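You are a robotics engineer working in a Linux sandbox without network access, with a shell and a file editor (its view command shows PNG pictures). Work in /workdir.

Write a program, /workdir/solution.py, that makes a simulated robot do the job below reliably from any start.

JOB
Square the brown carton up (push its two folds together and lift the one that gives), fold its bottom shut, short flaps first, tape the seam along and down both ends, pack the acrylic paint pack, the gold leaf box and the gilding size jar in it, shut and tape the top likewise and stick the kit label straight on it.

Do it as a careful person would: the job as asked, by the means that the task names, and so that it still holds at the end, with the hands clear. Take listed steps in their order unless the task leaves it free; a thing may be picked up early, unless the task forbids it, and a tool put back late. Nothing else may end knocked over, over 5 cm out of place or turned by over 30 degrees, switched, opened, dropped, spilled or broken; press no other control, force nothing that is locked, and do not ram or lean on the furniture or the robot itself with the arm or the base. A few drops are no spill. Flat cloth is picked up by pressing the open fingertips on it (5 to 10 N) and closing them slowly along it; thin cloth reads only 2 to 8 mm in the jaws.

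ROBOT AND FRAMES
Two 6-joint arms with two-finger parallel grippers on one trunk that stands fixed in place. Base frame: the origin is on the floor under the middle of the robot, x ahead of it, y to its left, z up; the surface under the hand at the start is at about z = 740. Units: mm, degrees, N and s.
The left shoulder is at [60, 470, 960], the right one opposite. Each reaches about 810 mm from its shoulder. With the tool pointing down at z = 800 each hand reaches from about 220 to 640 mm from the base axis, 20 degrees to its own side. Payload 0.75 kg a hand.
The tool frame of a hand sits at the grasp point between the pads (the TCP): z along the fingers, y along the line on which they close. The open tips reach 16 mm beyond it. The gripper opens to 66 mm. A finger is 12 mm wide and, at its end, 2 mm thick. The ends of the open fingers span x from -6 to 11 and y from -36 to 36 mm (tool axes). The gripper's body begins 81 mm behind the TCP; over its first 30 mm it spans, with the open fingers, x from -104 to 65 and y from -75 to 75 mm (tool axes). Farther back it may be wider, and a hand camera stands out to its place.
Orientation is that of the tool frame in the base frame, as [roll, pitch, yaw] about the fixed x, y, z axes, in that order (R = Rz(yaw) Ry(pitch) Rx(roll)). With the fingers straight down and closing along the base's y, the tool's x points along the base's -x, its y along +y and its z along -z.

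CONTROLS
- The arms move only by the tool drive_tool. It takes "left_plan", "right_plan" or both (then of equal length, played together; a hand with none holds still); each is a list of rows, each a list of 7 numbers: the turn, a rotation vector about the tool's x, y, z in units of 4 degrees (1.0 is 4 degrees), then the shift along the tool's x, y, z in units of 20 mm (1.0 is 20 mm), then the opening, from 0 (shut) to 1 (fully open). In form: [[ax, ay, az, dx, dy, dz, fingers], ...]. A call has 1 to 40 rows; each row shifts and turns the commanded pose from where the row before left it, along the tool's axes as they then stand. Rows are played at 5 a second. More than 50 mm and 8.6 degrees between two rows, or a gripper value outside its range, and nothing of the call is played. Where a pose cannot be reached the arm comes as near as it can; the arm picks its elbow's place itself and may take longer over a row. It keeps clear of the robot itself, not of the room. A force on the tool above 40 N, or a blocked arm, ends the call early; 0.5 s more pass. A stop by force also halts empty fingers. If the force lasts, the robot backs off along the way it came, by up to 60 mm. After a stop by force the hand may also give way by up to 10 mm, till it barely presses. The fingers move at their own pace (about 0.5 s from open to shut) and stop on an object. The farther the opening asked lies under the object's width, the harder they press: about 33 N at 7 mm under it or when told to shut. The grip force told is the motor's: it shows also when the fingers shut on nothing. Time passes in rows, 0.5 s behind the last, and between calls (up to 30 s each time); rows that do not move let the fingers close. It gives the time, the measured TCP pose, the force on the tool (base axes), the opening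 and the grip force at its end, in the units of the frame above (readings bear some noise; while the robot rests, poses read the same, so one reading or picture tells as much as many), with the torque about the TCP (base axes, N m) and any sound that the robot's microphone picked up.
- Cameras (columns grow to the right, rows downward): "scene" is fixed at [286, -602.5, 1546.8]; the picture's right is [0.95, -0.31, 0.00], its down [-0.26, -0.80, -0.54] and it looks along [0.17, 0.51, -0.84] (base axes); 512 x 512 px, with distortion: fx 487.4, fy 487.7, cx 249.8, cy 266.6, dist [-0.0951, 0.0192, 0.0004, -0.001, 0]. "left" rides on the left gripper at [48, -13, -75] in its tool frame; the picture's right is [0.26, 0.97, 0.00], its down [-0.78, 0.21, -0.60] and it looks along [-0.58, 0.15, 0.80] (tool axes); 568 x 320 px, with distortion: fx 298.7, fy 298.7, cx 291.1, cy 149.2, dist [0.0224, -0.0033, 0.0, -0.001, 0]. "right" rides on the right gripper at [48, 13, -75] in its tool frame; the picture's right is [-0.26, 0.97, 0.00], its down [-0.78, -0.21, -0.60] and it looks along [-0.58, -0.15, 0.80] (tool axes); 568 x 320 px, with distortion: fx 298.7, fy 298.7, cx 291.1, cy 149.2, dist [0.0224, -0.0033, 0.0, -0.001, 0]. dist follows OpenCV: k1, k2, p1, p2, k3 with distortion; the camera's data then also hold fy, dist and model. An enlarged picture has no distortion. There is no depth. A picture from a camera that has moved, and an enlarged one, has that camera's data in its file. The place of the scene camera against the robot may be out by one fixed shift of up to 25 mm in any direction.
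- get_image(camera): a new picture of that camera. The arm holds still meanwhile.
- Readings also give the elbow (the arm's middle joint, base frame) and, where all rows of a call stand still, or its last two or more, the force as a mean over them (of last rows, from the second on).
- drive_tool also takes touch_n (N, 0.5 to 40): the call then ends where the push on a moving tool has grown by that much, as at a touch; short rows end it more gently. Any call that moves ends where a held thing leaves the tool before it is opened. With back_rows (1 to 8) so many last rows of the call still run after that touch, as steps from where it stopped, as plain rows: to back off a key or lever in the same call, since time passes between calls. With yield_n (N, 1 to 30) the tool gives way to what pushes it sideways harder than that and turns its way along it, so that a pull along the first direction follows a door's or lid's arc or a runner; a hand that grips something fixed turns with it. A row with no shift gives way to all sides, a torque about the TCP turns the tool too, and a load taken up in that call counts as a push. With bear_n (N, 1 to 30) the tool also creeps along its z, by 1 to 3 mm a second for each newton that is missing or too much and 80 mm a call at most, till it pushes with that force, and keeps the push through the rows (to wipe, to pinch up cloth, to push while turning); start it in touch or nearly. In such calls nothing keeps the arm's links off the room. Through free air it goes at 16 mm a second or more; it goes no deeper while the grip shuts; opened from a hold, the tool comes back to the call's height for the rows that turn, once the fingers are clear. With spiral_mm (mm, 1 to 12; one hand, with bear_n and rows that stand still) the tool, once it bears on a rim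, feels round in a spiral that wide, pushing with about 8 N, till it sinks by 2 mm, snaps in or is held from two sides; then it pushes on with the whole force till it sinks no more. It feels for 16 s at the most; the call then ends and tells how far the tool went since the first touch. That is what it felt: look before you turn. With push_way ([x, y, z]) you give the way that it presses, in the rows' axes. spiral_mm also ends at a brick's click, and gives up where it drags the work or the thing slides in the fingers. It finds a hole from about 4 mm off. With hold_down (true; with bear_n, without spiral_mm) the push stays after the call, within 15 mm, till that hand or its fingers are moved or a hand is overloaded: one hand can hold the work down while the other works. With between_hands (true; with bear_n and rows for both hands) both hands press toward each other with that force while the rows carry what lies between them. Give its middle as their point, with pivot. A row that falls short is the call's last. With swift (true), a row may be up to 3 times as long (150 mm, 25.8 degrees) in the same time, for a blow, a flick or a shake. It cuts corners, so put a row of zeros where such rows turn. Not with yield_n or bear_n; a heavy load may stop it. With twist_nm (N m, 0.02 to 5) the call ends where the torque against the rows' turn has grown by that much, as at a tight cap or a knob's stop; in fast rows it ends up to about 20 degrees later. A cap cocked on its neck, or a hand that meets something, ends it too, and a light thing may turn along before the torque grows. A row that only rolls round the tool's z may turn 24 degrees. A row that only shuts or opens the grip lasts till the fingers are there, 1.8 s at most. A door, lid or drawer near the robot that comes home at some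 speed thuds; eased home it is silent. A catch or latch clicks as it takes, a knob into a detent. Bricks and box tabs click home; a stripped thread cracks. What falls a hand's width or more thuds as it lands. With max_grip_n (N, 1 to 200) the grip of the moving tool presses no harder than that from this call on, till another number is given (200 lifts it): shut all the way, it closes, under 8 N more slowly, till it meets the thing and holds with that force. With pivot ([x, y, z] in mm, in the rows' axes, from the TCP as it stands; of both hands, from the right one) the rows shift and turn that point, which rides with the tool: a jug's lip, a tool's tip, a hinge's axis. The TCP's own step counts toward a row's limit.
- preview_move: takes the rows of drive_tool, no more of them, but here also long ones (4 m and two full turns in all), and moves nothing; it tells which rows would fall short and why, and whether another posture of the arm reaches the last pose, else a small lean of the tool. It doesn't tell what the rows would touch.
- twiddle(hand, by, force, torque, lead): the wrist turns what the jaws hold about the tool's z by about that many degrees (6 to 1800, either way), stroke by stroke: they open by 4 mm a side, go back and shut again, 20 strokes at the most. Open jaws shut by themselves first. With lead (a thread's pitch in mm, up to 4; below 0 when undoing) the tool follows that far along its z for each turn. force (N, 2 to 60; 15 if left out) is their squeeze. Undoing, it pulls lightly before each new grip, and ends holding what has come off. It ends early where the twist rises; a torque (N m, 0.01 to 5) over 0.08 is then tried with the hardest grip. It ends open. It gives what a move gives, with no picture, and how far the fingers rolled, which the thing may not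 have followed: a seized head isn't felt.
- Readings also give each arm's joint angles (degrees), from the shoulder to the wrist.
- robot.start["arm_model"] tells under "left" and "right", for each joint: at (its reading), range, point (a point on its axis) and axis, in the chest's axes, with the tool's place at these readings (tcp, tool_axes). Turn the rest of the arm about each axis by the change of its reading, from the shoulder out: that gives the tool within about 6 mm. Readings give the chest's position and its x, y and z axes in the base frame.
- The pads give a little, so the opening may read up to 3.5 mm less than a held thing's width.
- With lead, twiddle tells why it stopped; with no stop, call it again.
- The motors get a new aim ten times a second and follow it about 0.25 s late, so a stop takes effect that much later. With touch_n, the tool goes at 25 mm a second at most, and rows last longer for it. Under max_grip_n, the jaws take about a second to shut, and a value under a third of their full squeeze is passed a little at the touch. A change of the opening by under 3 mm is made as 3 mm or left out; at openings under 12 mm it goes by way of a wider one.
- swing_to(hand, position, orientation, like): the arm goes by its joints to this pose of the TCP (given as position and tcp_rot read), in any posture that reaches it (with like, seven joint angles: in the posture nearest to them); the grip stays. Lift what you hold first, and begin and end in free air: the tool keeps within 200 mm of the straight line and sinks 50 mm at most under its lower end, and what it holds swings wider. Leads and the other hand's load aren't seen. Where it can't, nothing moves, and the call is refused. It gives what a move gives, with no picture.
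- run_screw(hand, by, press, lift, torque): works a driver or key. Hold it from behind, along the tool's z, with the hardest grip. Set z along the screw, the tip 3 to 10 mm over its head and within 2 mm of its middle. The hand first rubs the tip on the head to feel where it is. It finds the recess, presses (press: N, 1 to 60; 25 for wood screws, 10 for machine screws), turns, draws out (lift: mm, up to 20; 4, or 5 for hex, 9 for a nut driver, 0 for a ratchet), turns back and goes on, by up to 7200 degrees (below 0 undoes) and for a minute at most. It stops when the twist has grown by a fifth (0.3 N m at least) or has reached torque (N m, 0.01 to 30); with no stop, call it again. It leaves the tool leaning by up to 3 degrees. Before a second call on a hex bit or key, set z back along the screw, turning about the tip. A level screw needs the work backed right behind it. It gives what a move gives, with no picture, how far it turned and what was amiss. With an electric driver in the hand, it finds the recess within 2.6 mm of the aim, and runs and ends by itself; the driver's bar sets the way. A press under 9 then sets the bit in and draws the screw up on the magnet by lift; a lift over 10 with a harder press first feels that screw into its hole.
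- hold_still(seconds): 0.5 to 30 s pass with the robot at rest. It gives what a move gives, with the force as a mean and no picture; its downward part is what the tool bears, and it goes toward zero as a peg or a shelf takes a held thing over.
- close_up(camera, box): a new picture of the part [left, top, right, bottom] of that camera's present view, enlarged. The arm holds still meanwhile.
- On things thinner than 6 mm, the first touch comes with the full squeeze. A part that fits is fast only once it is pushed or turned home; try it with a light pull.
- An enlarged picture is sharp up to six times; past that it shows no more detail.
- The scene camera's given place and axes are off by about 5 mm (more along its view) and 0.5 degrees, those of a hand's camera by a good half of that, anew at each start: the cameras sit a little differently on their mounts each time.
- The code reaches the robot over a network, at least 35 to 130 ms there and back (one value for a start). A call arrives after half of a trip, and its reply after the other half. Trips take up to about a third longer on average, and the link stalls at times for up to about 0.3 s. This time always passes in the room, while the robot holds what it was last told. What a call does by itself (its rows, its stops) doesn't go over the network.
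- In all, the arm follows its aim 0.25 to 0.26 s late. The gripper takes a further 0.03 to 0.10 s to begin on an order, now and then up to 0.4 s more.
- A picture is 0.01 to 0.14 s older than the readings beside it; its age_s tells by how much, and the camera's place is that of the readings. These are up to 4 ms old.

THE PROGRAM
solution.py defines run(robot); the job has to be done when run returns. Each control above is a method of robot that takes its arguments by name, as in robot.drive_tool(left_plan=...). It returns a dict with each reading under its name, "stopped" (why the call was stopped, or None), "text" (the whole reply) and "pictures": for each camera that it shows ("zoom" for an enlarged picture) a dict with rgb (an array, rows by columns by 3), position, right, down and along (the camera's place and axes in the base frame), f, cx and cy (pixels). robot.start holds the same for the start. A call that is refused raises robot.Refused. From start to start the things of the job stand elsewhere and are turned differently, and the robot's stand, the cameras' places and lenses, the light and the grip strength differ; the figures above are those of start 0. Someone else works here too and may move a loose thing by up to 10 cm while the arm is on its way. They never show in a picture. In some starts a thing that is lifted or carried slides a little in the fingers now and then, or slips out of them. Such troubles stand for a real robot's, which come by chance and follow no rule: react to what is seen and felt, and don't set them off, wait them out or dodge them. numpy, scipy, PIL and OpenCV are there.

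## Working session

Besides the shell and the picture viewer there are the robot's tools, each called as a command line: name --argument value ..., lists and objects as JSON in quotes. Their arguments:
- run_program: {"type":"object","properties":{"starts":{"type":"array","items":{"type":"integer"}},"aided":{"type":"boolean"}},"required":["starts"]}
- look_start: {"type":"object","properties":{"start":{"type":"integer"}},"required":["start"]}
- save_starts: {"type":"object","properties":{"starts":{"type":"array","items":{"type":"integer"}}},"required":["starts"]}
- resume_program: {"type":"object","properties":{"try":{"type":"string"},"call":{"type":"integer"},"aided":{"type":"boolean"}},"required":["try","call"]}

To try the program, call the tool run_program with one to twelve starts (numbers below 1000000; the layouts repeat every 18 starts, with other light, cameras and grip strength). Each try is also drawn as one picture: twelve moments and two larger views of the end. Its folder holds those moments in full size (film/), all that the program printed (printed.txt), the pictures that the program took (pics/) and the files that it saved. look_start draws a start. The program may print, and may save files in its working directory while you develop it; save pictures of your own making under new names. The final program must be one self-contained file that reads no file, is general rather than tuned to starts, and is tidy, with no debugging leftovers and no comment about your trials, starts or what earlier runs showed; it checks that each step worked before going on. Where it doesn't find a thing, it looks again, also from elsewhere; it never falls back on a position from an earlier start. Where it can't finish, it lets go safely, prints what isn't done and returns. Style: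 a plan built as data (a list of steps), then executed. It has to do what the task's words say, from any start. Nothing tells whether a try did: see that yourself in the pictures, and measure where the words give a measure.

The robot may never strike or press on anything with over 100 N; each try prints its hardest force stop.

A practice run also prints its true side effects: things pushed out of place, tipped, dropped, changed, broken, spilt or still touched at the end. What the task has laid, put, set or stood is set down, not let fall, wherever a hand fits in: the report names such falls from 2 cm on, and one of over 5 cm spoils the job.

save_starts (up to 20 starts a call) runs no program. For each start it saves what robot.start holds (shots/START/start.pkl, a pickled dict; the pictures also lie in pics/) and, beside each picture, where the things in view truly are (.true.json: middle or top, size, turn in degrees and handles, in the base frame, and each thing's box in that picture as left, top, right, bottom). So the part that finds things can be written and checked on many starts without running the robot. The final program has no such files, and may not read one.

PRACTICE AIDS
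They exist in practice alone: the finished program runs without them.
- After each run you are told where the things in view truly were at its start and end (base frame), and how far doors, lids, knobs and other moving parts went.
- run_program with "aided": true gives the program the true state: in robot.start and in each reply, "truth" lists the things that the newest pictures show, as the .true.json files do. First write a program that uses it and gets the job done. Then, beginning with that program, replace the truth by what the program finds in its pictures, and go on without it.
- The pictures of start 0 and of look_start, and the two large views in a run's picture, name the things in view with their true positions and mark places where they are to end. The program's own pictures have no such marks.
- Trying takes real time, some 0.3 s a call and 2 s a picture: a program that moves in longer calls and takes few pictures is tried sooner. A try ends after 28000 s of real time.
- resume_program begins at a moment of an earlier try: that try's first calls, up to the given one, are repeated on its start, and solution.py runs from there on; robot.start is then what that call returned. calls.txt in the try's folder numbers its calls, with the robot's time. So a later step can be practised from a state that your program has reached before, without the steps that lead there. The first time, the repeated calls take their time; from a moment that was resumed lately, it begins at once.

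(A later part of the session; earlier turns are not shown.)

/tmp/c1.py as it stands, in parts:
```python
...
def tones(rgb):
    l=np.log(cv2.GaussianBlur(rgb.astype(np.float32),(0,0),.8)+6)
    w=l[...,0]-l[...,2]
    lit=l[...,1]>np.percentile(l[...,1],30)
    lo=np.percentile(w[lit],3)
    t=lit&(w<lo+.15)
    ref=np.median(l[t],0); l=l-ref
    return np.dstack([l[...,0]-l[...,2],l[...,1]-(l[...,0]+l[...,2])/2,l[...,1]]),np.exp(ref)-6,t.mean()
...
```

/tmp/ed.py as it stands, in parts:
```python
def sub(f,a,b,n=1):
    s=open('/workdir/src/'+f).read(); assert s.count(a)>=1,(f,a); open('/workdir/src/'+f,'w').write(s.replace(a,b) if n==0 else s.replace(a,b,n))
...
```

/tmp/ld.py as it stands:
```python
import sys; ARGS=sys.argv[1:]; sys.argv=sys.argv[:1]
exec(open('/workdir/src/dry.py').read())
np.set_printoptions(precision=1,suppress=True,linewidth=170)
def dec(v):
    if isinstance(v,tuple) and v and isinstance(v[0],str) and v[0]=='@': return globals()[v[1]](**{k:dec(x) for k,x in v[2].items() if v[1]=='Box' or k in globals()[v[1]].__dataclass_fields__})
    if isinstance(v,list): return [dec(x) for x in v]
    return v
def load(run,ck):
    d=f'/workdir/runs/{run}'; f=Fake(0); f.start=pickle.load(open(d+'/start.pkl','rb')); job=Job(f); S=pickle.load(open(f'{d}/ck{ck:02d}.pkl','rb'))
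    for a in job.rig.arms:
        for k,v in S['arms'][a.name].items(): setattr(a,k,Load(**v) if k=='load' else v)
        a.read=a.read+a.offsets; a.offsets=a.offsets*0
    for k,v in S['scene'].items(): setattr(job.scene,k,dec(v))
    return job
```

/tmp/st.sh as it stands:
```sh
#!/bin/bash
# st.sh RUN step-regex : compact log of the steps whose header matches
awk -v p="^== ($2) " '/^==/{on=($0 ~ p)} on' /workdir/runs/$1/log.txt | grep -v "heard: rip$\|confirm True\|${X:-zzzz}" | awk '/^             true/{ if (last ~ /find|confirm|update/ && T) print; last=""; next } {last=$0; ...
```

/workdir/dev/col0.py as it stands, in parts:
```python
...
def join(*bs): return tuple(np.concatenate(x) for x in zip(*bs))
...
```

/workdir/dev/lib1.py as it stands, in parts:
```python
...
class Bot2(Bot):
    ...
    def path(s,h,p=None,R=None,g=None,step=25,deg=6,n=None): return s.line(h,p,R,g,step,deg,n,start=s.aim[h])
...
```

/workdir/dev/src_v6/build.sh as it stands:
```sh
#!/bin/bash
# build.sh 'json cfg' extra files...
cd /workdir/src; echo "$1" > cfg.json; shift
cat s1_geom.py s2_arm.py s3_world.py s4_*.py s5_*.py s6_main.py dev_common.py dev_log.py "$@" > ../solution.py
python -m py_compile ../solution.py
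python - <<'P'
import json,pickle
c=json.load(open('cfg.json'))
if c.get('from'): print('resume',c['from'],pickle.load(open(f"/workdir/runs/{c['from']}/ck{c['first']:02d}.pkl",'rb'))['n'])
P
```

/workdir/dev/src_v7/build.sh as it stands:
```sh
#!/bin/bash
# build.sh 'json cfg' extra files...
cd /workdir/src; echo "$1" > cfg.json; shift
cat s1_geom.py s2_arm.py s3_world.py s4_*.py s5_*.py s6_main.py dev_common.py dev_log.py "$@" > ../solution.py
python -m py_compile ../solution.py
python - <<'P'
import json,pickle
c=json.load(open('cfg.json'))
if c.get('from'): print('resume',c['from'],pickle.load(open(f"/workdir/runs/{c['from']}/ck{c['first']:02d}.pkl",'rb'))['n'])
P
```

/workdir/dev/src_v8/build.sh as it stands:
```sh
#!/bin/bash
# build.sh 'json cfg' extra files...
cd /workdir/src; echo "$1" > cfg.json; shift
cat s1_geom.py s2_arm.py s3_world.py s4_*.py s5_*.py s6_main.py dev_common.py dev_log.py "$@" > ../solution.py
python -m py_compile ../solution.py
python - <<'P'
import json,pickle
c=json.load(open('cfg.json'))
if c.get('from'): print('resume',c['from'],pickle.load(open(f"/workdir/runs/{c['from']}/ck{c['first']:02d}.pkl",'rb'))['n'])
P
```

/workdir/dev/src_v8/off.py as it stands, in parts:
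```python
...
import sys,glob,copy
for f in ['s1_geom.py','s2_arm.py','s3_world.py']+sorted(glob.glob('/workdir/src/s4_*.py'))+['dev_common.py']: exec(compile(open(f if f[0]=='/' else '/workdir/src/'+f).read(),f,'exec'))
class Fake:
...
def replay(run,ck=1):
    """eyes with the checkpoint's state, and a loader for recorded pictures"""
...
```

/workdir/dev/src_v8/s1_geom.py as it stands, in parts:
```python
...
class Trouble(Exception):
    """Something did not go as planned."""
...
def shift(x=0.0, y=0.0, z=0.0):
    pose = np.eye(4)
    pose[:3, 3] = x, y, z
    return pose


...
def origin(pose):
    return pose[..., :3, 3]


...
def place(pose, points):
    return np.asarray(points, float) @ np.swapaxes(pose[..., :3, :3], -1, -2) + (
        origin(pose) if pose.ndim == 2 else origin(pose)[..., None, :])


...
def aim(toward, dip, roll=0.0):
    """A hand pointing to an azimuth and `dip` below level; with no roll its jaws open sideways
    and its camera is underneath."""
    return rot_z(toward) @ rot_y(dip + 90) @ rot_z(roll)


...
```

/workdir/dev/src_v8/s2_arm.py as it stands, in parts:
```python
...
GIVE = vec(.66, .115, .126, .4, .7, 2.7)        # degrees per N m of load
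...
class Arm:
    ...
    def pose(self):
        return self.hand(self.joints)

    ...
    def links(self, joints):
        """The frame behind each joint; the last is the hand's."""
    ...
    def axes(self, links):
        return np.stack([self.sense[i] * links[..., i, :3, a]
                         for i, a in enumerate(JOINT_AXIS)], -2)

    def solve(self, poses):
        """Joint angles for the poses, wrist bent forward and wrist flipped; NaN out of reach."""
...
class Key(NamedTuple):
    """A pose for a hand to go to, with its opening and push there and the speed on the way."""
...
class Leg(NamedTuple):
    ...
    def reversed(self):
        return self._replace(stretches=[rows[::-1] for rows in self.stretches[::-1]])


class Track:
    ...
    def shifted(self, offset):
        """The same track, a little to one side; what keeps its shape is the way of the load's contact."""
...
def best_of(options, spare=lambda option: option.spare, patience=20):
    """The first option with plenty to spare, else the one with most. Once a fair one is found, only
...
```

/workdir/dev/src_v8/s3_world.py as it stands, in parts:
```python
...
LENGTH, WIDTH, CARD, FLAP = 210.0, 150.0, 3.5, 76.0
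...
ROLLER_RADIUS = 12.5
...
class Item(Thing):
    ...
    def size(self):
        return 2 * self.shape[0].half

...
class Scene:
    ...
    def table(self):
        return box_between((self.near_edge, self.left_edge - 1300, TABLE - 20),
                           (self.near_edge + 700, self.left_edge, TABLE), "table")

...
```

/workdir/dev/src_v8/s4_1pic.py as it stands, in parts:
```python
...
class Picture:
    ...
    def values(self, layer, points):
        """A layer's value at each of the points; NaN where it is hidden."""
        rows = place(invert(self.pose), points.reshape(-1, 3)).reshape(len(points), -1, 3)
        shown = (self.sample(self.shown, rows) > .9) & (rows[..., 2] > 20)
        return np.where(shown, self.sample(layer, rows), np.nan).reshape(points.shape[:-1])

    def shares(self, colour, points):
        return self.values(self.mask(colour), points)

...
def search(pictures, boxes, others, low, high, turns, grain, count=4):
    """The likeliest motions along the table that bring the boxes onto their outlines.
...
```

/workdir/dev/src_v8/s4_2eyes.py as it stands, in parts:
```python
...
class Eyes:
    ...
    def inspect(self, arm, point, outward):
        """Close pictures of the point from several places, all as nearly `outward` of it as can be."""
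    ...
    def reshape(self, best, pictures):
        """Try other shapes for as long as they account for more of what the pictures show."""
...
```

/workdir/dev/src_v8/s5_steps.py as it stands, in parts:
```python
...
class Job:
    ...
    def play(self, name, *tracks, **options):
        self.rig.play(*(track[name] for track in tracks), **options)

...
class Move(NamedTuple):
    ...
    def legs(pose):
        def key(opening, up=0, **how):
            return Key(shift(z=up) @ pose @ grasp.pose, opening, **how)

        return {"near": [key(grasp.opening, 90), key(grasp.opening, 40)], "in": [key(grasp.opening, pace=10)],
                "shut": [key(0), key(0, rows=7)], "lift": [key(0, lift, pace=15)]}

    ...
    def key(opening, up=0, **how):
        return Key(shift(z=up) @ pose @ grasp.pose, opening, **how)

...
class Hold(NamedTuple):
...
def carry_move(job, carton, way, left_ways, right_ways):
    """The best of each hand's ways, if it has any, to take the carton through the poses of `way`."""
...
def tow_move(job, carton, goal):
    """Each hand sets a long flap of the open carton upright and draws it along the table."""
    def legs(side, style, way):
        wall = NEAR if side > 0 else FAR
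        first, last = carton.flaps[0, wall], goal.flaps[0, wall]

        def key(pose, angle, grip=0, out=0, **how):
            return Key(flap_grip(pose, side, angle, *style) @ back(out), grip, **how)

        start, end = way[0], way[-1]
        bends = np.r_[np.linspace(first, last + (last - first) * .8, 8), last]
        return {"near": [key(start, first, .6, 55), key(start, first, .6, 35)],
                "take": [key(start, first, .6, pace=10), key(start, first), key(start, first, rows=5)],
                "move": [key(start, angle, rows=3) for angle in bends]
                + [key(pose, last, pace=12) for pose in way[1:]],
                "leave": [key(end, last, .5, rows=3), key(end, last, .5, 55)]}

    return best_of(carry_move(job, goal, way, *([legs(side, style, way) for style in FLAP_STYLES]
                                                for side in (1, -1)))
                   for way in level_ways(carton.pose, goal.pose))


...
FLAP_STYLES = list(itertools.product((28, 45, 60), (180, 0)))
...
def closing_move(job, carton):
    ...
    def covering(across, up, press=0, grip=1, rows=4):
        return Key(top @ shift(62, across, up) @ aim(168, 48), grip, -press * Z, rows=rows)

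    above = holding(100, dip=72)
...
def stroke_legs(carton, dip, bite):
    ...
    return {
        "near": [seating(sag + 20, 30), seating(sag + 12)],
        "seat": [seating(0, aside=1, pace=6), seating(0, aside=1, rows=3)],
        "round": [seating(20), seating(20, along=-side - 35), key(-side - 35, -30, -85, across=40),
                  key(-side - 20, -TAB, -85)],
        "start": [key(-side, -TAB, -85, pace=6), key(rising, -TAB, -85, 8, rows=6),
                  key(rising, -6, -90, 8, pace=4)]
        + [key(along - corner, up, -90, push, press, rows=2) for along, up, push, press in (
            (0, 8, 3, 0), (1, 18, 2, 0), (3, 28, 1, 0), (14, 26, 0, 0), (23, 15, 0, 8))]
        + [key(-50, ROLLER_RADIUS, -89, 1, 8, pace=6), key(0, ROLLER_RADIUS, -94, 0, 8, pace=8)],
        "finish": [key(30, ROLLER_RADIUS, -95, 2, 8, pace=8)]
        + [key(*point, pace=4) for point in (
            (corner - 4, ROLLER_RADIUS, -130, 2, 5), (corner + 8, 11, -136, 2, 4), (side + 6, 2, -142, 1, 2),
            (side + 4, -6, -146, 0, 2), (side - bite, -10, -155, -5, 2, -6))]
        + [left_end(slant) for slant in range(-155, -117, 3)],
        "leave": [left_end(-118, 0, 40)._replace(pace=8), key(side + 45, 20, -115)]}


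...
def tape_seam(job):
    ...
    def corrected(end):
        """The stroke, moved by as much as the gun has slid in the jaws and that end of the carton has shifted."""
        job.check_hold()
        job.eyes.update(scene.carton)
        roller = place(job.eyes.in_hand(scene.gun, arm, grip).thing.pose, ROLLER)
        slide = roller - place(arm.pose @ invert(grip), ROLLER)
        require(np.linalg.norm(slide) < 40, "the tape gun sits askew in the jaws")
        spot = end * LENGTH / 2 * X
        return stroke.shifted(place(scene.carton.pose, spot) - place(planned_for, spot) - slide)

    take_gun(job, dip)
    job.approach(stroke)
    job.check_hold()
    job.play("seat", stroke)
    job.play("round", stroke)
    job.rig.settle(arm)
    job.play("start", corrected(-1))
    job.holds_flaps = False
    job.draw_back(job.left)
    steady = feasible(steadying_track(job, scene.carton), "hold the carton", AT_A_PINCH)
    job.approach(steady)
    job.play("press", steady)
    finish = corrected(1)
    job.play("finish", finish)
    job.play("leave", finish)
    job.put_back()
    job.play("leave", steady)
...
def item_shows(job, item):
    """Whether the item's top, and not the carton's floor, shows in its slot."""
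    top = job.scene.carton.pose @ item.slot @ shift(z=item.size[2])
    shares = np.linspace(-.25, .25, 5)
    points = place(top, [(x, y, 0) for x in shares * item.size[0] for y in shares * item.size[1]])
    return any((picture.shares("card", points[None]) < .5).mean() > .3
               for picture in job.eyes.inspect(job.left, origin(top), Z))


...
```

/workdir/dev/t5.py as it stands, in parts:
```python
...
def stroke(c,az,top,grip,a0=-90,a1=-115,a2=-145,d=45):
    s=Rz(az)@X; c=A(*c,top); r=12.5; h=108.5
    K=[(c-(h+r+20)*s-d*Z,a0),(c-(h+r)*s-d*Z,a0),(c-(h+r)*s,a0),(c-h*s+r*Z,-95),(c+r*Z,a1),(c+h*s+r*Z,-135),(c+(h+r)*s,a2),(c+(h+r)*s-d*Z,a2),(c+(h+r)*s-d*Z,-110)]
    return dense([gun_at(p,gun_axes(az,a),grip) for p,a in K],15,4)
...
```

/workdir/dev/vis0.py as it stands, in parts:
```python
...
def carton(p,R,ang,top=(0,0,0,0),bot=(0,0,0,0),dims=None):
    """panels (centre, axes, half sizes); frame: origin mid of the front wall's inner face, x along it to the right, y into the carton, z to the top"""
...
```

View /workdir/v/a.jpg

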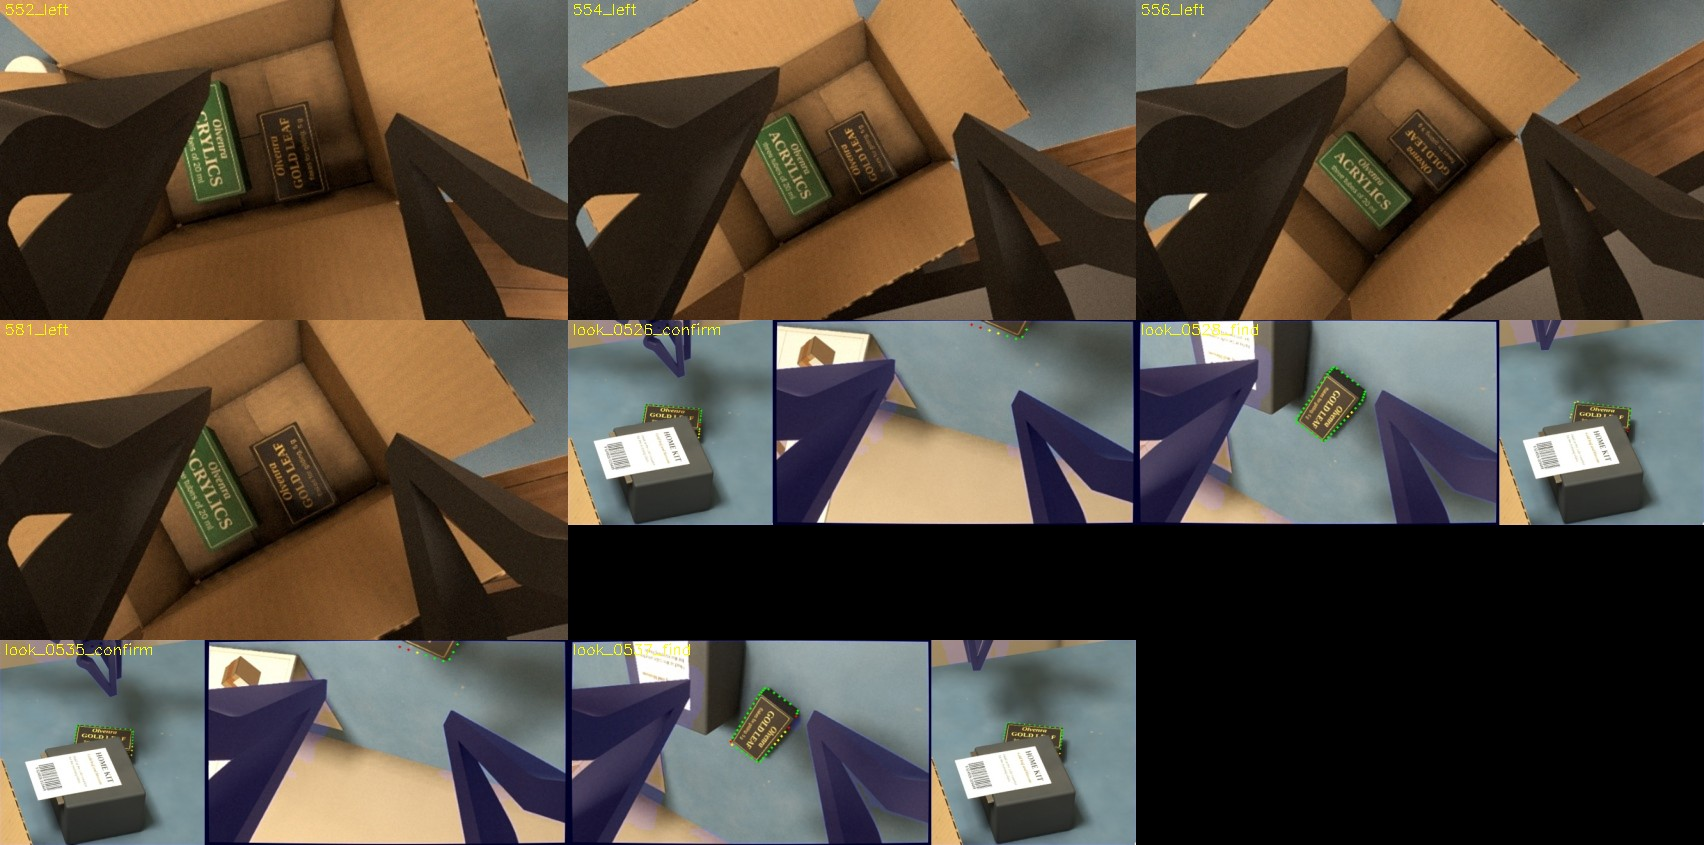

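```bash
cd /workdir/src; cat off.py; cat > /tmp/t2.py <<'EOF'
import sys,re,glob
sys.path.insert(0,'/workdir/src')
exec(open('/workdir/src/off.py').read())
np.set_printoptions(precision=2,suppress=True,linewidth=170)
def feat(pic,carton,item,slot):
    top=carton.pose@slot@shift(z=item.size[2])
    sh=np.linspace(-.25,.25,13)
    pts=place(top,[(x,y,0) for x in sh*item.size[0] for y in sh*item.size[1]]).reshape(13,13,3)
    non=(pic.shares('card',pts)<.5).mean()
    L=pic.values(pic.tones[...,2].copy(),pts)
    d=np.abs(np.diff(L,axis=0))
    return non,np.nanmean(d) if np.isfinite(d).any() else np.nan,np.nanmedian(d) if np.isfinite(d).any() else np.nan,np.isfinite(L).mean()
for run in sorted(glob.glob('/workdir/runs/10[27]_*')):
    run=run.split('/')[-1]
    if not os.path.exists(f'/workdir/runs/{run}/ck16.pkl') or not glob.glob(f'/workdir/runs/{run}/p0[1-9]*'): continue
    log=open(f'/workdir/runs/{run}/log.txt').read()
    E,pics,S=replay(run,16); sc=E.scene
    step=None; out=[]
    for l in log.split('\n'):
        if l.startswith('=='): step=int(l.split()[1])
        m=re.search(r'(\d+) item_shows (\w+) \((\d+)',l)
        if m and step in (13,14):
            P=pics(int(m[1]),int(m[1])+int(m[3])+1)
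            P=[p for p in P if p.camera.name=='left']
            for p in P:
                f=feat(p,sc.carton,sc.items[1],sc.items[1].slot); g=feat(p,sc.carton,sc.items[2],sc.items[2].slot)
                out.append(f'{step} box {np.array(f)} nojar {np.array(g)}')
    print(run); print('\n'.join('   '+o for o in out[:5]))
EOF
python /tmp/t2.py 2>&1 | tail -90
```

```text
"""offline vision helpers"""
import sys,glob,copy
for f in ['s1_geom.py','s2_arm.py','s3_world.py']+sorted(glob.glob('/workdir/src/s4_*.py'))+['dev_common.py']: exec(compile(open(f if f[0]=='/' else '/workdir/src/'+f).read(),f,'exec'))
class Fake:
    class Refused(Exception): pass
    def __init__(s,start): s.start=start
def load(run,calibrated=False):
    D=pickle.load(open(glob.glob(f'/workdir/runs/{run}*/rec.pkl')[0],'rb')); rig=Rig(Fake(D['start'])); E=Eyes(rig,Scene())
    cams={'scene':E.fixed,**{a.name:c for a,c in E.hands.items()}}; P=[]
    def setcal(v):
        rows=v[12:].reshape(5,6).copy(); E.fixed.error=rows[0]
        for i,(a,c) in enumerate(E.hands.items()): a.offsets,c.error=rows[1+i],rows[3+i]
    for r in D['rec']:
        if r['tag'] not in('start','first','cal'): setcal(D['values'])
        c=cams[r['cam']]
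        if c.arm: c.arm.read=r['read']
        p=Picture(c,r['shot'],r['body']); p.tag=r['tag']; p.shot=r['shot']; P.append(p)
    if not calibrated: setcal(D['values']*0)
    E.setcal=setcal
    return E,P,D
def sheet(ims,cols,name='a'):
    w=max(i.shape[1] for i in ims); rows=[]
    for i in range(0,len(ims),cols):
        r=ims[i:i+cols]; c=np.zeros((max(x.shape[0] for x in r),w*cols,3),np.uint8)
        for j,x in enumerate(r): c[:x.shape[0],j*w:j*w+x.shape[1]]=x
        rows.append(c)
    cv2.imwrite(f'/workdir/v/{name}.jpg',np.vstack(rows),[1,90])
def free_camera(p,boxes):
    """the picture's own camera correction against the boxes"""
    keep=p.camera.error.copy()
    def sk(v): p.camera.error=keep+v; return boxes
    r=fit([p],sk,vec(30,30,30,5,5,5),(25,14,8,5,3,3),ROBOT_BOXES); sk(r.values); pose=p.pose; p.camera.error=keep
    return pose,r
def dec(v):
    if isinstance(v,tuple) and v and isinstance(v[0],str) and v[0]=='@': return globals()[v[1]](**{k:dec(x) for k,x in v[2].items() if v[1]=='Box' or k in globals()[v[1]].__dataclass_fields__})
    if isinstance(v,list): return [dec(x) for x in v]
    return v
def replay(run,ck=1):
    """eyes with the checkpoint's state, and a loader for recorded pictures"""
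    d=f'/workdir/runs/{run}'; rig=Rig(Fake(pickle.load(open(d+'/start.pkl','rb')))); E=Eyes(rig,Scene()); S=pickle.load(open(f'{d}/ck{ck:02d}.pkl','rb'))
    for a in rig.arms: a.offsets=S['arms'][a.name]['offsets']
    for k,v in S['scene'].items(): setattr(E.scene,k,dec(v))
    cams={'scene':E.fixed,**{a.name:c for a,c in E.hands.items()}}
    for c,v in zip(cams.values(),S['cams']): c.error,c.mount,c.table_tone=v
    def pics(lo,hi):
        out=[]
        for f in sorted(glob.glob(d+'/p[0-9]*.pkl')):
            n=int(f[-8:-4])
            if lo<=n<=hi:
                r=pickle.load(open(f,'rb')); c=cams[r['cam']]
                if c.arm: c.arm.read=r['read']
                p=Picture(c,r['shot'],r['body']); p.shot=r['shot']; p.n=n; out.append(p)
        return out
    return E,pics,S
   13 box [0.   0.07 0.03 1.  ] nojar [0.   0.02 0.02 0.12]
   14 box [0.55 0.32 0.18 1.  ] nojar [0.   0.02 0.02 1.  ]
102_start108
   13 box [0.   0.13 0.11 0.76] nojar [ 0. nan nan  0.]
   13 box [0.   0.07 0.04 1.  ] nojar [ 0. nan nan  0.]
   14 box [ 0. nan nan  0.] nojar [ 0. nan nan  0.]
   14 box [0.25 0.36 0.16 1.  ] nojar [0.   0.03 0.02 1.  ]
   14 box [0.67 0.2  0.13 1.  ] nojar [0.   0.03 0.02 1.  ]
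102_start109
   13 box [0.   0.05 0.03 1.  ] nojar [0.   0.01 0.01 0.5 ]
   14 box [ 0. nan nan  0.] nojar [ 0. nan nan  0.]
   14 box [0.43 0.18 0.12 1.  ] nojar [0.   0.03 0.02 1.  ]
102_start110
   13 box [0.   0.14 0.13 0.74] nojar [ 0. nan nan  0.]
   13 box [0.   0.05 0.04 0.8 ] nojar [0.   0.07 0.04 0.34]
   14 box [ 0. nan nan  0.] nojar [ 0. nan nan  0.]
   14 box [0.67 0.21 0.18 1.  ] nojar [0.   0.02 0.02 1.  ]
102_start111
   13 box [0.   0.06 0.03 1.  ] nojar [0.   0.01 0.01 0.18]
   14 box [0.19 0.21 0.14 1.  ] nojar [0.   0.04 0.02 1.  ]
   14 box [0.28 0.2  0.12 1.  ] nojar [0.   0.02 0.01 1.  ]
102_start112
   13 box [0.   0.04 0.02 1.  ] nojar [ 0. nan nan  0.]
   14 box [0.41 0.31 0.2  1.  ] nojar [0.   0.02 0.02 1.  ]
102_start113
   13 box [0.   0.05 0.02 1.  ] nojar [ 0. nan nan  0.]
   14 box [0.81 0.14 0.09 1.  ] nojar [0.   0.11 0.06 1.  ]
102_start115
   13 box [0.   0.03 0.02 1.  ] nojar [0.   0.03 0.02 1.  ]
   14 box [ 0. nan nan  0.] nojar [ 0. nan nan  0.]
   14 box [0.41 0.18 0.1  1.  ] nojar [0.   0.02 0.02 1.  ]
102_start98
   13 box [0.   0.05 0.04 1.  ] nojar [0.    nan  nan 0.01]
   14 box [0.   0.05 0.03 1.  ] nojar [0.   0.01 0.01 0.44]
   14 box [0.   0.04 0.01 1.  ] nojar [0.   0.02 0.02 0.82]
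   14 box [0.   0.04 0.02 1.  ] nojar [0.   0.02 0.01 1.  ]
   14 box [0.   0.03 0.02 1.  ] nojar [0.   0.03 0.02 1.  ]
107_start114
   13 box [0.   0.08 0.06 0.76] nojar [ 0. nan nan  0.]
   13 box [0.   0.06 0.06 1.  ] nojar [0.   0.02 0.01 0.64]
   14 box [0.   0.03 0.02 1.  ] nojar [0.   0.05 0.02 1.  ]
   14 box [0.   0.03 0.01 1.  ] nojar [0.   0.01 0.01 0.96]
   14 box [ 0. nan nan  0.] nojar [ 0. nan nan  0.]
107_start118
   13 box [0.   0.05 0.02 1.  ] nojar [ 0. nan nan  0.]
   14 box [0.31 0.15 0.09 1.  ] nojar [0.   0.02 0.02 1.  ]
107_start119
   13 box [0.   0.1  0.06 0.87] nojar [ 0. nan nan  0.]
   13 box [0.   0.06 0.04 1.  ] nojar [0.   0.02 0.01 0.44]
   14 box [ 0. nan nan  0.] nojar [ 0. nan nan  0.]
   14 box [0.68 0.22 0.17 1.  ] nojar [0.   0.02 0.02 1.  ]
107_start120
   13 box [0.   0.08 0.08 0.77] nojar [ 0. nan nan  0.]
   13 box [0.   0.03 0.02 1.  ] nojar [0.   0.02 0.02 0.16]
   14 box [ 0. nan nan  0.] nojar [ 0. nan nan  0.]
   14 box [0.6  0.34 0.17 1.  ] nojar [0.   0.02 0.02 1.  ]
107_start121
   13 box [0.   0.14 0.11 0.83] nojar [ 0. nan nan  0.]
   13 box [0.   0.08 0.05 1.  ] nojar [0.   0.01 0.02 0.19]
   14 box [ 0. nan nan  0.] nojar [ 0. nan nan  0.]
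   14 box [0.45 0.27 0.16 1.  ] nojar [0.   0.03 0.02 1.  ]
107_start122
   13 box [0.   0.04 0.02 1.  ] nojar [0.   0.02 0.01 0.98]
   14 box [0.21 0.26 0.15 1.  ] nojar [0.   0.03 0.02 1.  ]
   14 box [0.25 0.15 0.07 1.  ] nojar [0.   0.03 0.01 1.  ]
   14 box [0.18 0.13 0.09 1.  ] nojar [0.   0.03 0.02 1.  ]
   14 box [0.46 0.14 0.07 1.  ] nojar [0.   0.01 0.01 0.04]
107_start123
   13 box [0.   0.03 0.02 1.  ] nojar [0.   0.   0.   0.02]
   14 box [0.22 0.23 0.13 1.  ] nojar [0.   0.02 0.01 1.  ]
   14 box [0.31 0.11 0.05 1.  ] nojar [0.   0.03 0.01 1.  ]
107_start124
   13 box [0.   0.04 0.02 1.  ] nojar [ 0. nan nan  0.]
   14 box [0.57 0.29 0.18 1.  ] nojar [0.   0.02 0.02 1.  ]
107_start125
   13 box [0.   0.12 0.11 0.74] nojar [ 0. nan nan  0.]
   13 box [0.   0.08 0.08 1.  ] nojar [0.   0.01 0.01 0.7 ]
   14 box [ 0. nan nan  0.] nojar [ 0. nan nan  0.]
   14 box [0.18 0.22 0.13 1.  ] nojar [0.   0.02 0.01 1.  ]
   14 box [0.57 0.18 0.14 1.  ] nojar [0.   0.02 0.02 1.  ]
107_start126
   13 box [0.   0.12 0.07 0.9 ] nojar [ 0. nan nan  0.]
   13 box [0.   0.07 0.04 1.  ] nojar [0.   0.01 0.01 0.11]
   14 box [0.21 0.19 0.12 1.  ] nojar [0.   0.03 0.02 1.  ]
   14 box [0.59 0.16 0.09 1.  ] nojar [0.   0.02 0.02 1.  ]
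107_start128
   13 box [0.   0.12 0.11 0.83] nojar [ 0. nan nan  0.]
   13 box [0.   0.07 0.04 1.  ] nojar [0.   0.01 0.01 0.33]
   14 box [ 0. nan nan  0.] nojar [ 0. nan nan  0.]
   14 box [1.   0.08 0.08 1.  ] nojar [0.   0.02 0.02 1.  ]
```

```bash
cd /workdir/src; cat > /tmp/t1.py <<'EOF'
exec(open('/tmp/ld.py').read())
np.set_printoptions(precision=2,suppress=True)
for run,ck in (('107_start119',7),('107_start123',7),('107_start123',19),('107_start118',19)):
  job=load(run,ck); a=job.left; L=a.links(a.row[None,:6]); ax=a.axes(L)[0]; p=origin(L[0,5])
  J=np.radians(np.cross(ax,p-origin(L[0]))).T   # mm per deg
  T=np.cross(ax,(p-origin(L[0]))/1000)   # Nm per N
  C=J@np.diag(GIVE)@T
  print(run,ck,a.row[:6].round(),'miss',-a.miss,'\n',C,'\n press ->',C@(0,0,-32),' needed',np.linalg.solve(C,a.miss*(1,1,0)), 'dq',a.joints-a.row[:6],'give',GIVE*(T@(0,0,-32)))
EOF
python /tmp/t1.py
```

```text
107_start119 7 [64. 29. 81.  2. 27. -3.] miss [-7.91  0.45  1.12] 
 [[ 3.8   1.59  0.26]
 [ 1.59  1.23 -0.51]
 [ 0.26 -0.51  1.43]] 
 press -> [ -8.33  16.37 -45.91]  needed [  8.19 -13.58  -6.33] dq [ 0.7  -0.33 -0.31 -0.47  1.92  0.43] give [ 0.    2.3   1.71 -0.04  3.23  0.  ]
107_start123 7 [ 62.  29.  82.  10.  27. -14.] miss [-12.2   -0.23  -0.65] 
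 [[ 3.78  1.56  0.31]
 [ 1.56  1.2  -0.48]
 [ 0.31 -0.48  1.41]] 
 press -> [ -9.79  15.38 -45.  ]  needed [ 11.15 -17.61  -8.44] dq [ 0.8  -0.27 -0.24  0.54  2.28 -0.39] give [ 0.    2.28  1.71 -0.21  3.14  0.  ]
107_start123 19 [ 62.  39.  80.  18.  21. -23.] miss [-10.49  -1.64  -1.12] 
 [[ 4.1   1.62  0.39]
 [ 1.62  1.25 -0.55]
 [ 0.39 -0.55  1.4 ]] 
 press -> [-12.58  17.58 -44.95]  needed [  7.86 -11.81  -6.82] dq [ 0.74 -0.16  0.06  0.45  1.13 -0.32] give [ 0.    2.36  1.64 -0.26  2.97  0.  ]
107_start118 19 [ 63.  38.  81.  15.  20. -20.] miss [-9.37  0.29 -0.94] 
 [[ 4.07  1.56  0.38]
 [ 1.56  1.22 -0.57]
 [ 0.38 -0.57  1.4 ]] 
 press -> [-12.15  18.1  -44.81]  needed [  9.84 -17.3   -9.66] dq [ 0.62 -0.34  0.25  0.14  1.28 -0.4 ] give [ 0.    2.34  1.63 -0.21  3.04  0.  ]
```

```bash
cd /workdir/src; cat /tmp/ed.py; cat > /tmp/e1.py <<'EOF'
exec(open('/tmp/ed.py').read())
f='s5_steps.py'
sub(f,'''        return Key(top @ shift(62, across, up) @ aim(168, 48), grip, -press * Z, rows=rows)
''','''        """Pressing draws the fingertips back, which would tip the carton."""
        return Key(top @ shift(62 - press / 3.5, across, up) @ aim(168, 48), grip, -press * Z, rows=rows)
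''')
sub(f,'''    return best_of(carry_move(job, goal, way, *([legs(side, style, way) for style in FLAP_STYLES]
                                                for side in (1, -1)))
''','''    return best_of(carry_move(job, goal, way, *([legs(side, style, way) for style in FLAP_STYLES[::-side]]
                                                for side in (1, -1)))
''')
sub(f,'''    """Each hand sets a long flap of the open carton upright and draws it along the table."""
''','''    """Each hand sets a long flap of the open carton upright and draws it along the table; the left one
    as steeply as it can, to pass over the short flap."""
''')
sub(f,'''    shares = np.linspace(-.25, .25, 5)
''','''    shares = np.linspace(-.25, .25, 13)
''')
sub(f,'''.mean() > .3
               for picture in job.eyes.inspect(job.left, origin(top), Z))''','''.mean() > .08
               for picture in job.eyes.inspect(job.left, origin(top), Z))''')
sub(f,'''            (0, 8, 3, 0), (1, 18, 2, 0), (3, 28, 1, 0), (14, 26, 0, 0), (23, 15, 0, 8))]
        + [key(-50, ROLLER_RADIUS, -89, 1, 8, pace=6), key(0, ROLLER_RADIUS, -94, 0, 8, pace=8)],
''','''            (0, 8, 3, 0), (1, 18, 2, 0), (3, 28, 1, 0), (16, 26, 0, 0), (25, 15, 0, 8))],
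        "roll": [key(-50, ROLLER_RADIUS, -89, 1, 8, pace=6), key(0, ROLLER_RADIUS, -94, 0, 8, pace=8)],
''')
sub(f,'''        """The stroke, moved by as much as the gun has slid in the jaws and that end of the carton has shifted."""
''','''        """The stroke, moved by as much as the gun has slid in the jaws and that end of the carton has
        shifted. A small slide is hard to measure and counts for less."""
''')
sub(f,'''        spot = end * LENGTH / 2 * X
        return stroke.shifted(place(scene.carton.pose, spot) - place(planned_for, spot) - slide)
''','''        spot, trust = end * LENGTH / 2 * X, np.clip(np.linalg.norm(slide) / 20, .5, 1)
        return stroke.shifted(place(scene.carton.pose, spot) - place(planned_for, spot) - trust * slide)
''')
sub(f,'''    job.play("start", corrected(-1))
    job.holds_flaps = False
''','''    start = corrected(-1)
    job.play("start", start)
    job.play("roll", start)
    if np.linalg.norm(arm.miss) > 20:
        job.rig.play(start["roll"].reversed())
        raise Trouble("the tape gun has caught on a flap")
    job.holds_flaps = False
''')
EOF
python /tmp/e1.py; ./build.sh '{"from":"107_start117","first":6,"upto":8,"setbacks":1}'
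```

```text
def sub(f,a,b,n=1):
    s=open('/workdir/src/'+f).read(); assert s.count(a)>=1,(f,a); open('/workdir/src/'+f,'w').write(s.replace(a,b) if n==0 else s.replace(a,b,n))
def between(f,a,b,new):
    s=open('/workdir/src/'+f).read(); i=s.index(a); j=s.index(b,i) if b else len(s); open('/workdir/src/'+f,'w').write(s[:i]+new+s[j:])
resume 107_start117 243
```

resume_program --try "107_start117" --call 243 --aided true

```text
start 117: the program ran to its end; ended at 802 s after 111 calls; force stops 0; side effects: none; picture: runs/109_start117/film.png
truly, at the start (base frame, mm): acrylic paint pack middle [413.0, 233.0, 754.0], turned 4.0 degrees; brown carton inside top [435.0, -203.0, 818.0], turned -94.0 degrees; gold leaf box middle [355.0, -13.0, 756.0], turned -67.0 degrees; gilding size jar middle [448.0, 4.0, 760.0], turned 25.0 degrees; kit label middle [587.0, 25.0, 815.0], turned -59.0 degrees; brown carton left bottom flap middle [397.0, -170.0, 748.0], turned to 0.0 degrees (shut 90.0, open 0.0); brown carton front bottom flap middle [391.0, -200.0, 742.0], turned to 0.0 degrees (shut 90.0, open 0.0); brown carton left wall middle [482.0, -177.0, 748.0], turned to 2.0 degrees (shut 90.0, open 0.0); brown carton back bottom flap middle [380.0, -350.0, 751.0], turned to 0.0 degrees (shut 90.0, open 0.0); brown carton right bottom flap middle [381.0, -380.0, 744.0], turned to -0.0 degrees (shut 90.0, open 0.0); brown carton back wall middle [468.0, -356.0, 751.0], turned to 178.0 degrees (shut 90.0, open 0.0); brown carton left top flap middle [567.0, -183.0, 748.0], turned to 0.0 degrees (shut 90.0, open 0.0); brown carton front top flap middle [568.0, -214.0, 742.0], turned to 0.0 degrees (shut 90.0, open 0.0); brown carton right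 wall middle [466.0, -387.0, 744.0], turned to 2.0 degrees (shut 90.0, open 0.0); brown carton back top flap middle [557.0, -363.0, 751.0], turned to 0.0 degrees (shut 90.0, open 0.0); label feeder middle [609.0, 38.0, 777.0], turned -59.0 degrees
truly, at the end (base frame, mm): brown carton middle [306.0, -186.0, 866.0], turned -54.0 degrees; acrylic paint pack middle [413.0, 233.0, 754.0], turned 4.0 degrees; brown carton inside top [368.0, -141.0, 911.0], turned -54.0 degrees; gold leaf box middle [331.0, 357.0, 756.0], turned 2.0 degrees; gilding size jar middle [431.0, 357.0, 761.0], turned 85.0 degrees; kit label middle [587.0, 25.0, 815.0], turned -59.0 degrees; brown carton right bottom flap middle [412.0, -198.0, 913.0], turned to 90.0 degrees (shut 90.0, open 0.0); brown carton left wall middle [307.0, -57.0, 866.0], turned to 87.4 degrees (shut 90.0, open 0.0); brown carton left bottom flap middle [328.0, -89.0, 913.0], turned to 90.0 degrees (shut 90.0, open 0.0); brown carton right wall middle [433.0, -229.0, 866.0], turned to 87.4 degrees (shut 90.0, open 0.0); brown carton back bottom flap middle [403.0, -123.0, 917.0], turned to 90.3 degrees (shut 90.0, open 0.0); brown carton front bottom flap middle [337.0, -164.0, 917.0], turned to 90.2 degrees (shut 90.0, open 0.0); brown carton left top flap middle [307.0, -57.0, 782.0], turned to 0.0 degrees (shut 90.0, open 0.0); brown carton right top flap middle [433.0, -230.0, 782.0], turned to -0.0 degrees (shut 90.0, open 0.0); brown carton back wall middle [434.0, -101.0, 866.0], turned to 92.6 degrees (shut 90.0, open 0.0); brown carton front top flap middle [306.0, -186.0, 778.0], turned to 0.3 degrees (shut 90.0, open 0.0)
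truly, parts that move: brown carton left bottom flap turns from 90 (shut) to 0 (open) degrees: 0 at the start, 0 to 121.3 on the way, 90 at the end; brown carton front bottom flap turns from 90 (shut) to 0 (open) degrees: 0 at the start, -0.1 to 90.3 on the way, 90.2 at the end; brown carton left wall turns from 90 (shut) to 0 (open) degrees: 2 at the start, 2 to 133.4 on the way, 87.4 at the end; brown carton back bottom flap turns from 90 (shut) to 0 (open) degrees: 0 at the start, -0.8 to 90.3 on the way, 90.3 at the end; brown carton right bottom flap turns from 90 (shut) to 0 (open) degrees: -0 at the start, -0 to 126.5 on the way, 90 at the end; brown carton back wall turns from 90 (shut) to 0 (open) degrees: 178 at the start, 46.6 to 178 on the way, 92.6 at the end; brown carton left top flap turns from 90 (shut) to 0 (open) degrees: 0 at the start, 0 to 0 on the way, 0 at the end; brown carton front top flap turns from 90 (shut) to 0 (open) degrees: 0 at the start, -2.1 to 1.7 on the way, 0.3 at the end
```

```bash
cd /workdir; T=1 /tmp/st.sh 109_start117 '6|7'
```

```text
== 6 fold the long bottom flaps (call 243, t 0)
 257 press r [386 -128 911] e[-0 0.9 2.5] r0.4 F[0 2 5] w65.8
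 260 fold l [295 -93 934] e[-0.5 -0.7 3] r0.9 F[0 -2 4] w2.6
 261 update None [117/122 d1.6 n1 p3] up [365.9 -147.2 866.5] az 126.2 tilt 0 sh 89 fl [-2 88 76 88] [-1 1 2 0]
 true up [366.8 -146.3 867.8] az 126.2 tilt 1 sh 89 fl [0 89 73 88] [-1 0 1 0]
 270 fold r [438 -197 941] e[0.2 1.8 1.2] r0.6 F[4 2 4] w2.6
 271 update None [86/90 d2.0 n1 p3] up [362.5 -145.9 866.5] az 124.8 tilt 0 sh 89 fl [66 88 46 88] [-1 1 2 0]
 true up [363.1 -145.6 866.4] az 124.7 tilt 0 sh 87 fl [64 89 43 89] [0 0 0 -0]
 283 catch l [320 -101 951] e[-0.6 -1.2 6.9] r0.6 F[-1 0 7] w63.2
 285 press l [324 -101 924] e[-8 1.3 -1.8] r1.6 F[-5 5 17] w51.0
 285 find None [199/201 d0.6 n1 p2] up [366.1 -144.9 866.5] az 124.5 tilt 0 sh 87 fl [90 90 90 90] [-1 1 -0 0]
 true up [366.4 -143.7 866.3] az 124.4 tilt 0 sh 87 fl [90 90 90 90] [3 0 -2 -0]
== 7 tape the bottom (call 291, t 671)
 304 lift r [448 -605 856] e[-1.8 1.3 -2.8] r0.4 F[0 -1 -9] w21.6
 311 seat r [360 -306 1063] e[2 -1.4 -3.7] r0.7 F[-5 -5 -8] w21.6
 312 round r [480 -295 1046] e[-1.2 -1.5 -4.3] r0.8 F[-8 -4 -7] w21.6
 316 update None [60/82 d1.7 n6 p2] up [366.2 -145.1 866.5] az 124.5 tilt 0 sh 87 fl [90 90 90 90] [-1 1 -0 0]
 true up [367.1 -143.5 866.2] az 124.6 tilt 0 sh 87 fl [90 90 90 90] [0 0 -2 0]
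 318 in_hand [107/172 p3] [3 0.7 0.4 -1.6 -2.2 0.9] nominal [-140 -1 -36] seen [-134 -6 -36] true slant -84 roller [-136 -4 -38]
 heard: rip, rip, rip, rip
 322 start r [441 -240 1108] e[1 -2.1 3] r0.5 F[7 1 5] w21.6
 heard: rip, rip
 323 roll r [392 -162 1111] e[5.5 -3 6.1] r0.9 F[0 -5 3] w21.6
 324 away l [334 -101 974] e[1.3 1.8 -2.2] r0.5 F[0 -1 -5] w63.4
 328 press l [380 -64 926] e[-0.4 -0.9 -0.5] r0.6 F[0 0 15] w0.0
 328 update None [130/162 d1.2 n6 p2] up [366.3 -145.2 866.5] az 124.0 tilt 0 sh 88 fl [90 90 90 90] [-1 1 -0 0]
 true up [366 -144.5 866.2] az 124.6 tilt 0 sh 87 fl [90 90 90 90] [3 0 0 0]
 330 in_hand [83/132 p3] [3.3 -0.1 1.2 0.3 -0.7 1.7] nominal [-9 -3 18] seen [-7 -4 15] true slant -95 roller [-7 -6 13]
 heard: rip, rip, rip, rip
 heard: rip, rip
 heard: snap
 336 finish r [283 6 1057] e[0.9 -0.9 -2.1] r1.4 F[-2 18 -1] w22.1
 342 down r [451 -608 760] e[0.7 -1.2 -0.2] r0.2 F[-3 2 2] w21.6
 345 find None [158/163 d1.1 n1 p2] up [366.9 -147.3 866.5] az 125.7 tilt 0 sh 88 fl [90 90 90 90] [-2 1 1 -0]
 true up [367.5 -147.3 866.3] az 125.7 tilt 0 sh 87 fl [90 90 90 90] [1 0 0 0]
 347 tape_shows True (2 calls)
 349 tape_shows True (2 calls)
 351 find None [177/187 d1.0 n1 p3] up [366.4 -146.3 866.5] az 126.0 tilt 0 sh 87 fl [90 90 90 90] [-2 1 1 -1]
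 true up [367.5 -147.4 866.3] az 125.7 tilt 0 sh 87 fl [90 90 90 90] [0 0 0 -0]
end 354 {'left': 33.4, 'right': 33.5} real 574
```

```bash
cd /workdir/src; export OMP_NUM_THREADS=1 OPENBLAS_NUM_THREADS=1; (time python dry.py 10 | tail -3) 2>&1 | cut -c1-200; cp -r /workdir/src /workdir/dev/src_v9; ./build.sh '{"rec":1,"setbacks":7}'; df -h /workdir | tail -1
```

```text
10 ok 43s sim 795s arms -15 (tape the bottom/finishr) [(408, -120, -90)] ['lay the fla/square: 5 lim 5', 'ASIDE@lay the f', 'ARMS tape the bot/finishr -15', 'draw it ove/shut a: 5 lim 5', 'ARMS tape t

real	0m43.766s
user	0m43.578s
sys	0m0.144s
/dev/vda        252G   14G   68G  17% /
```

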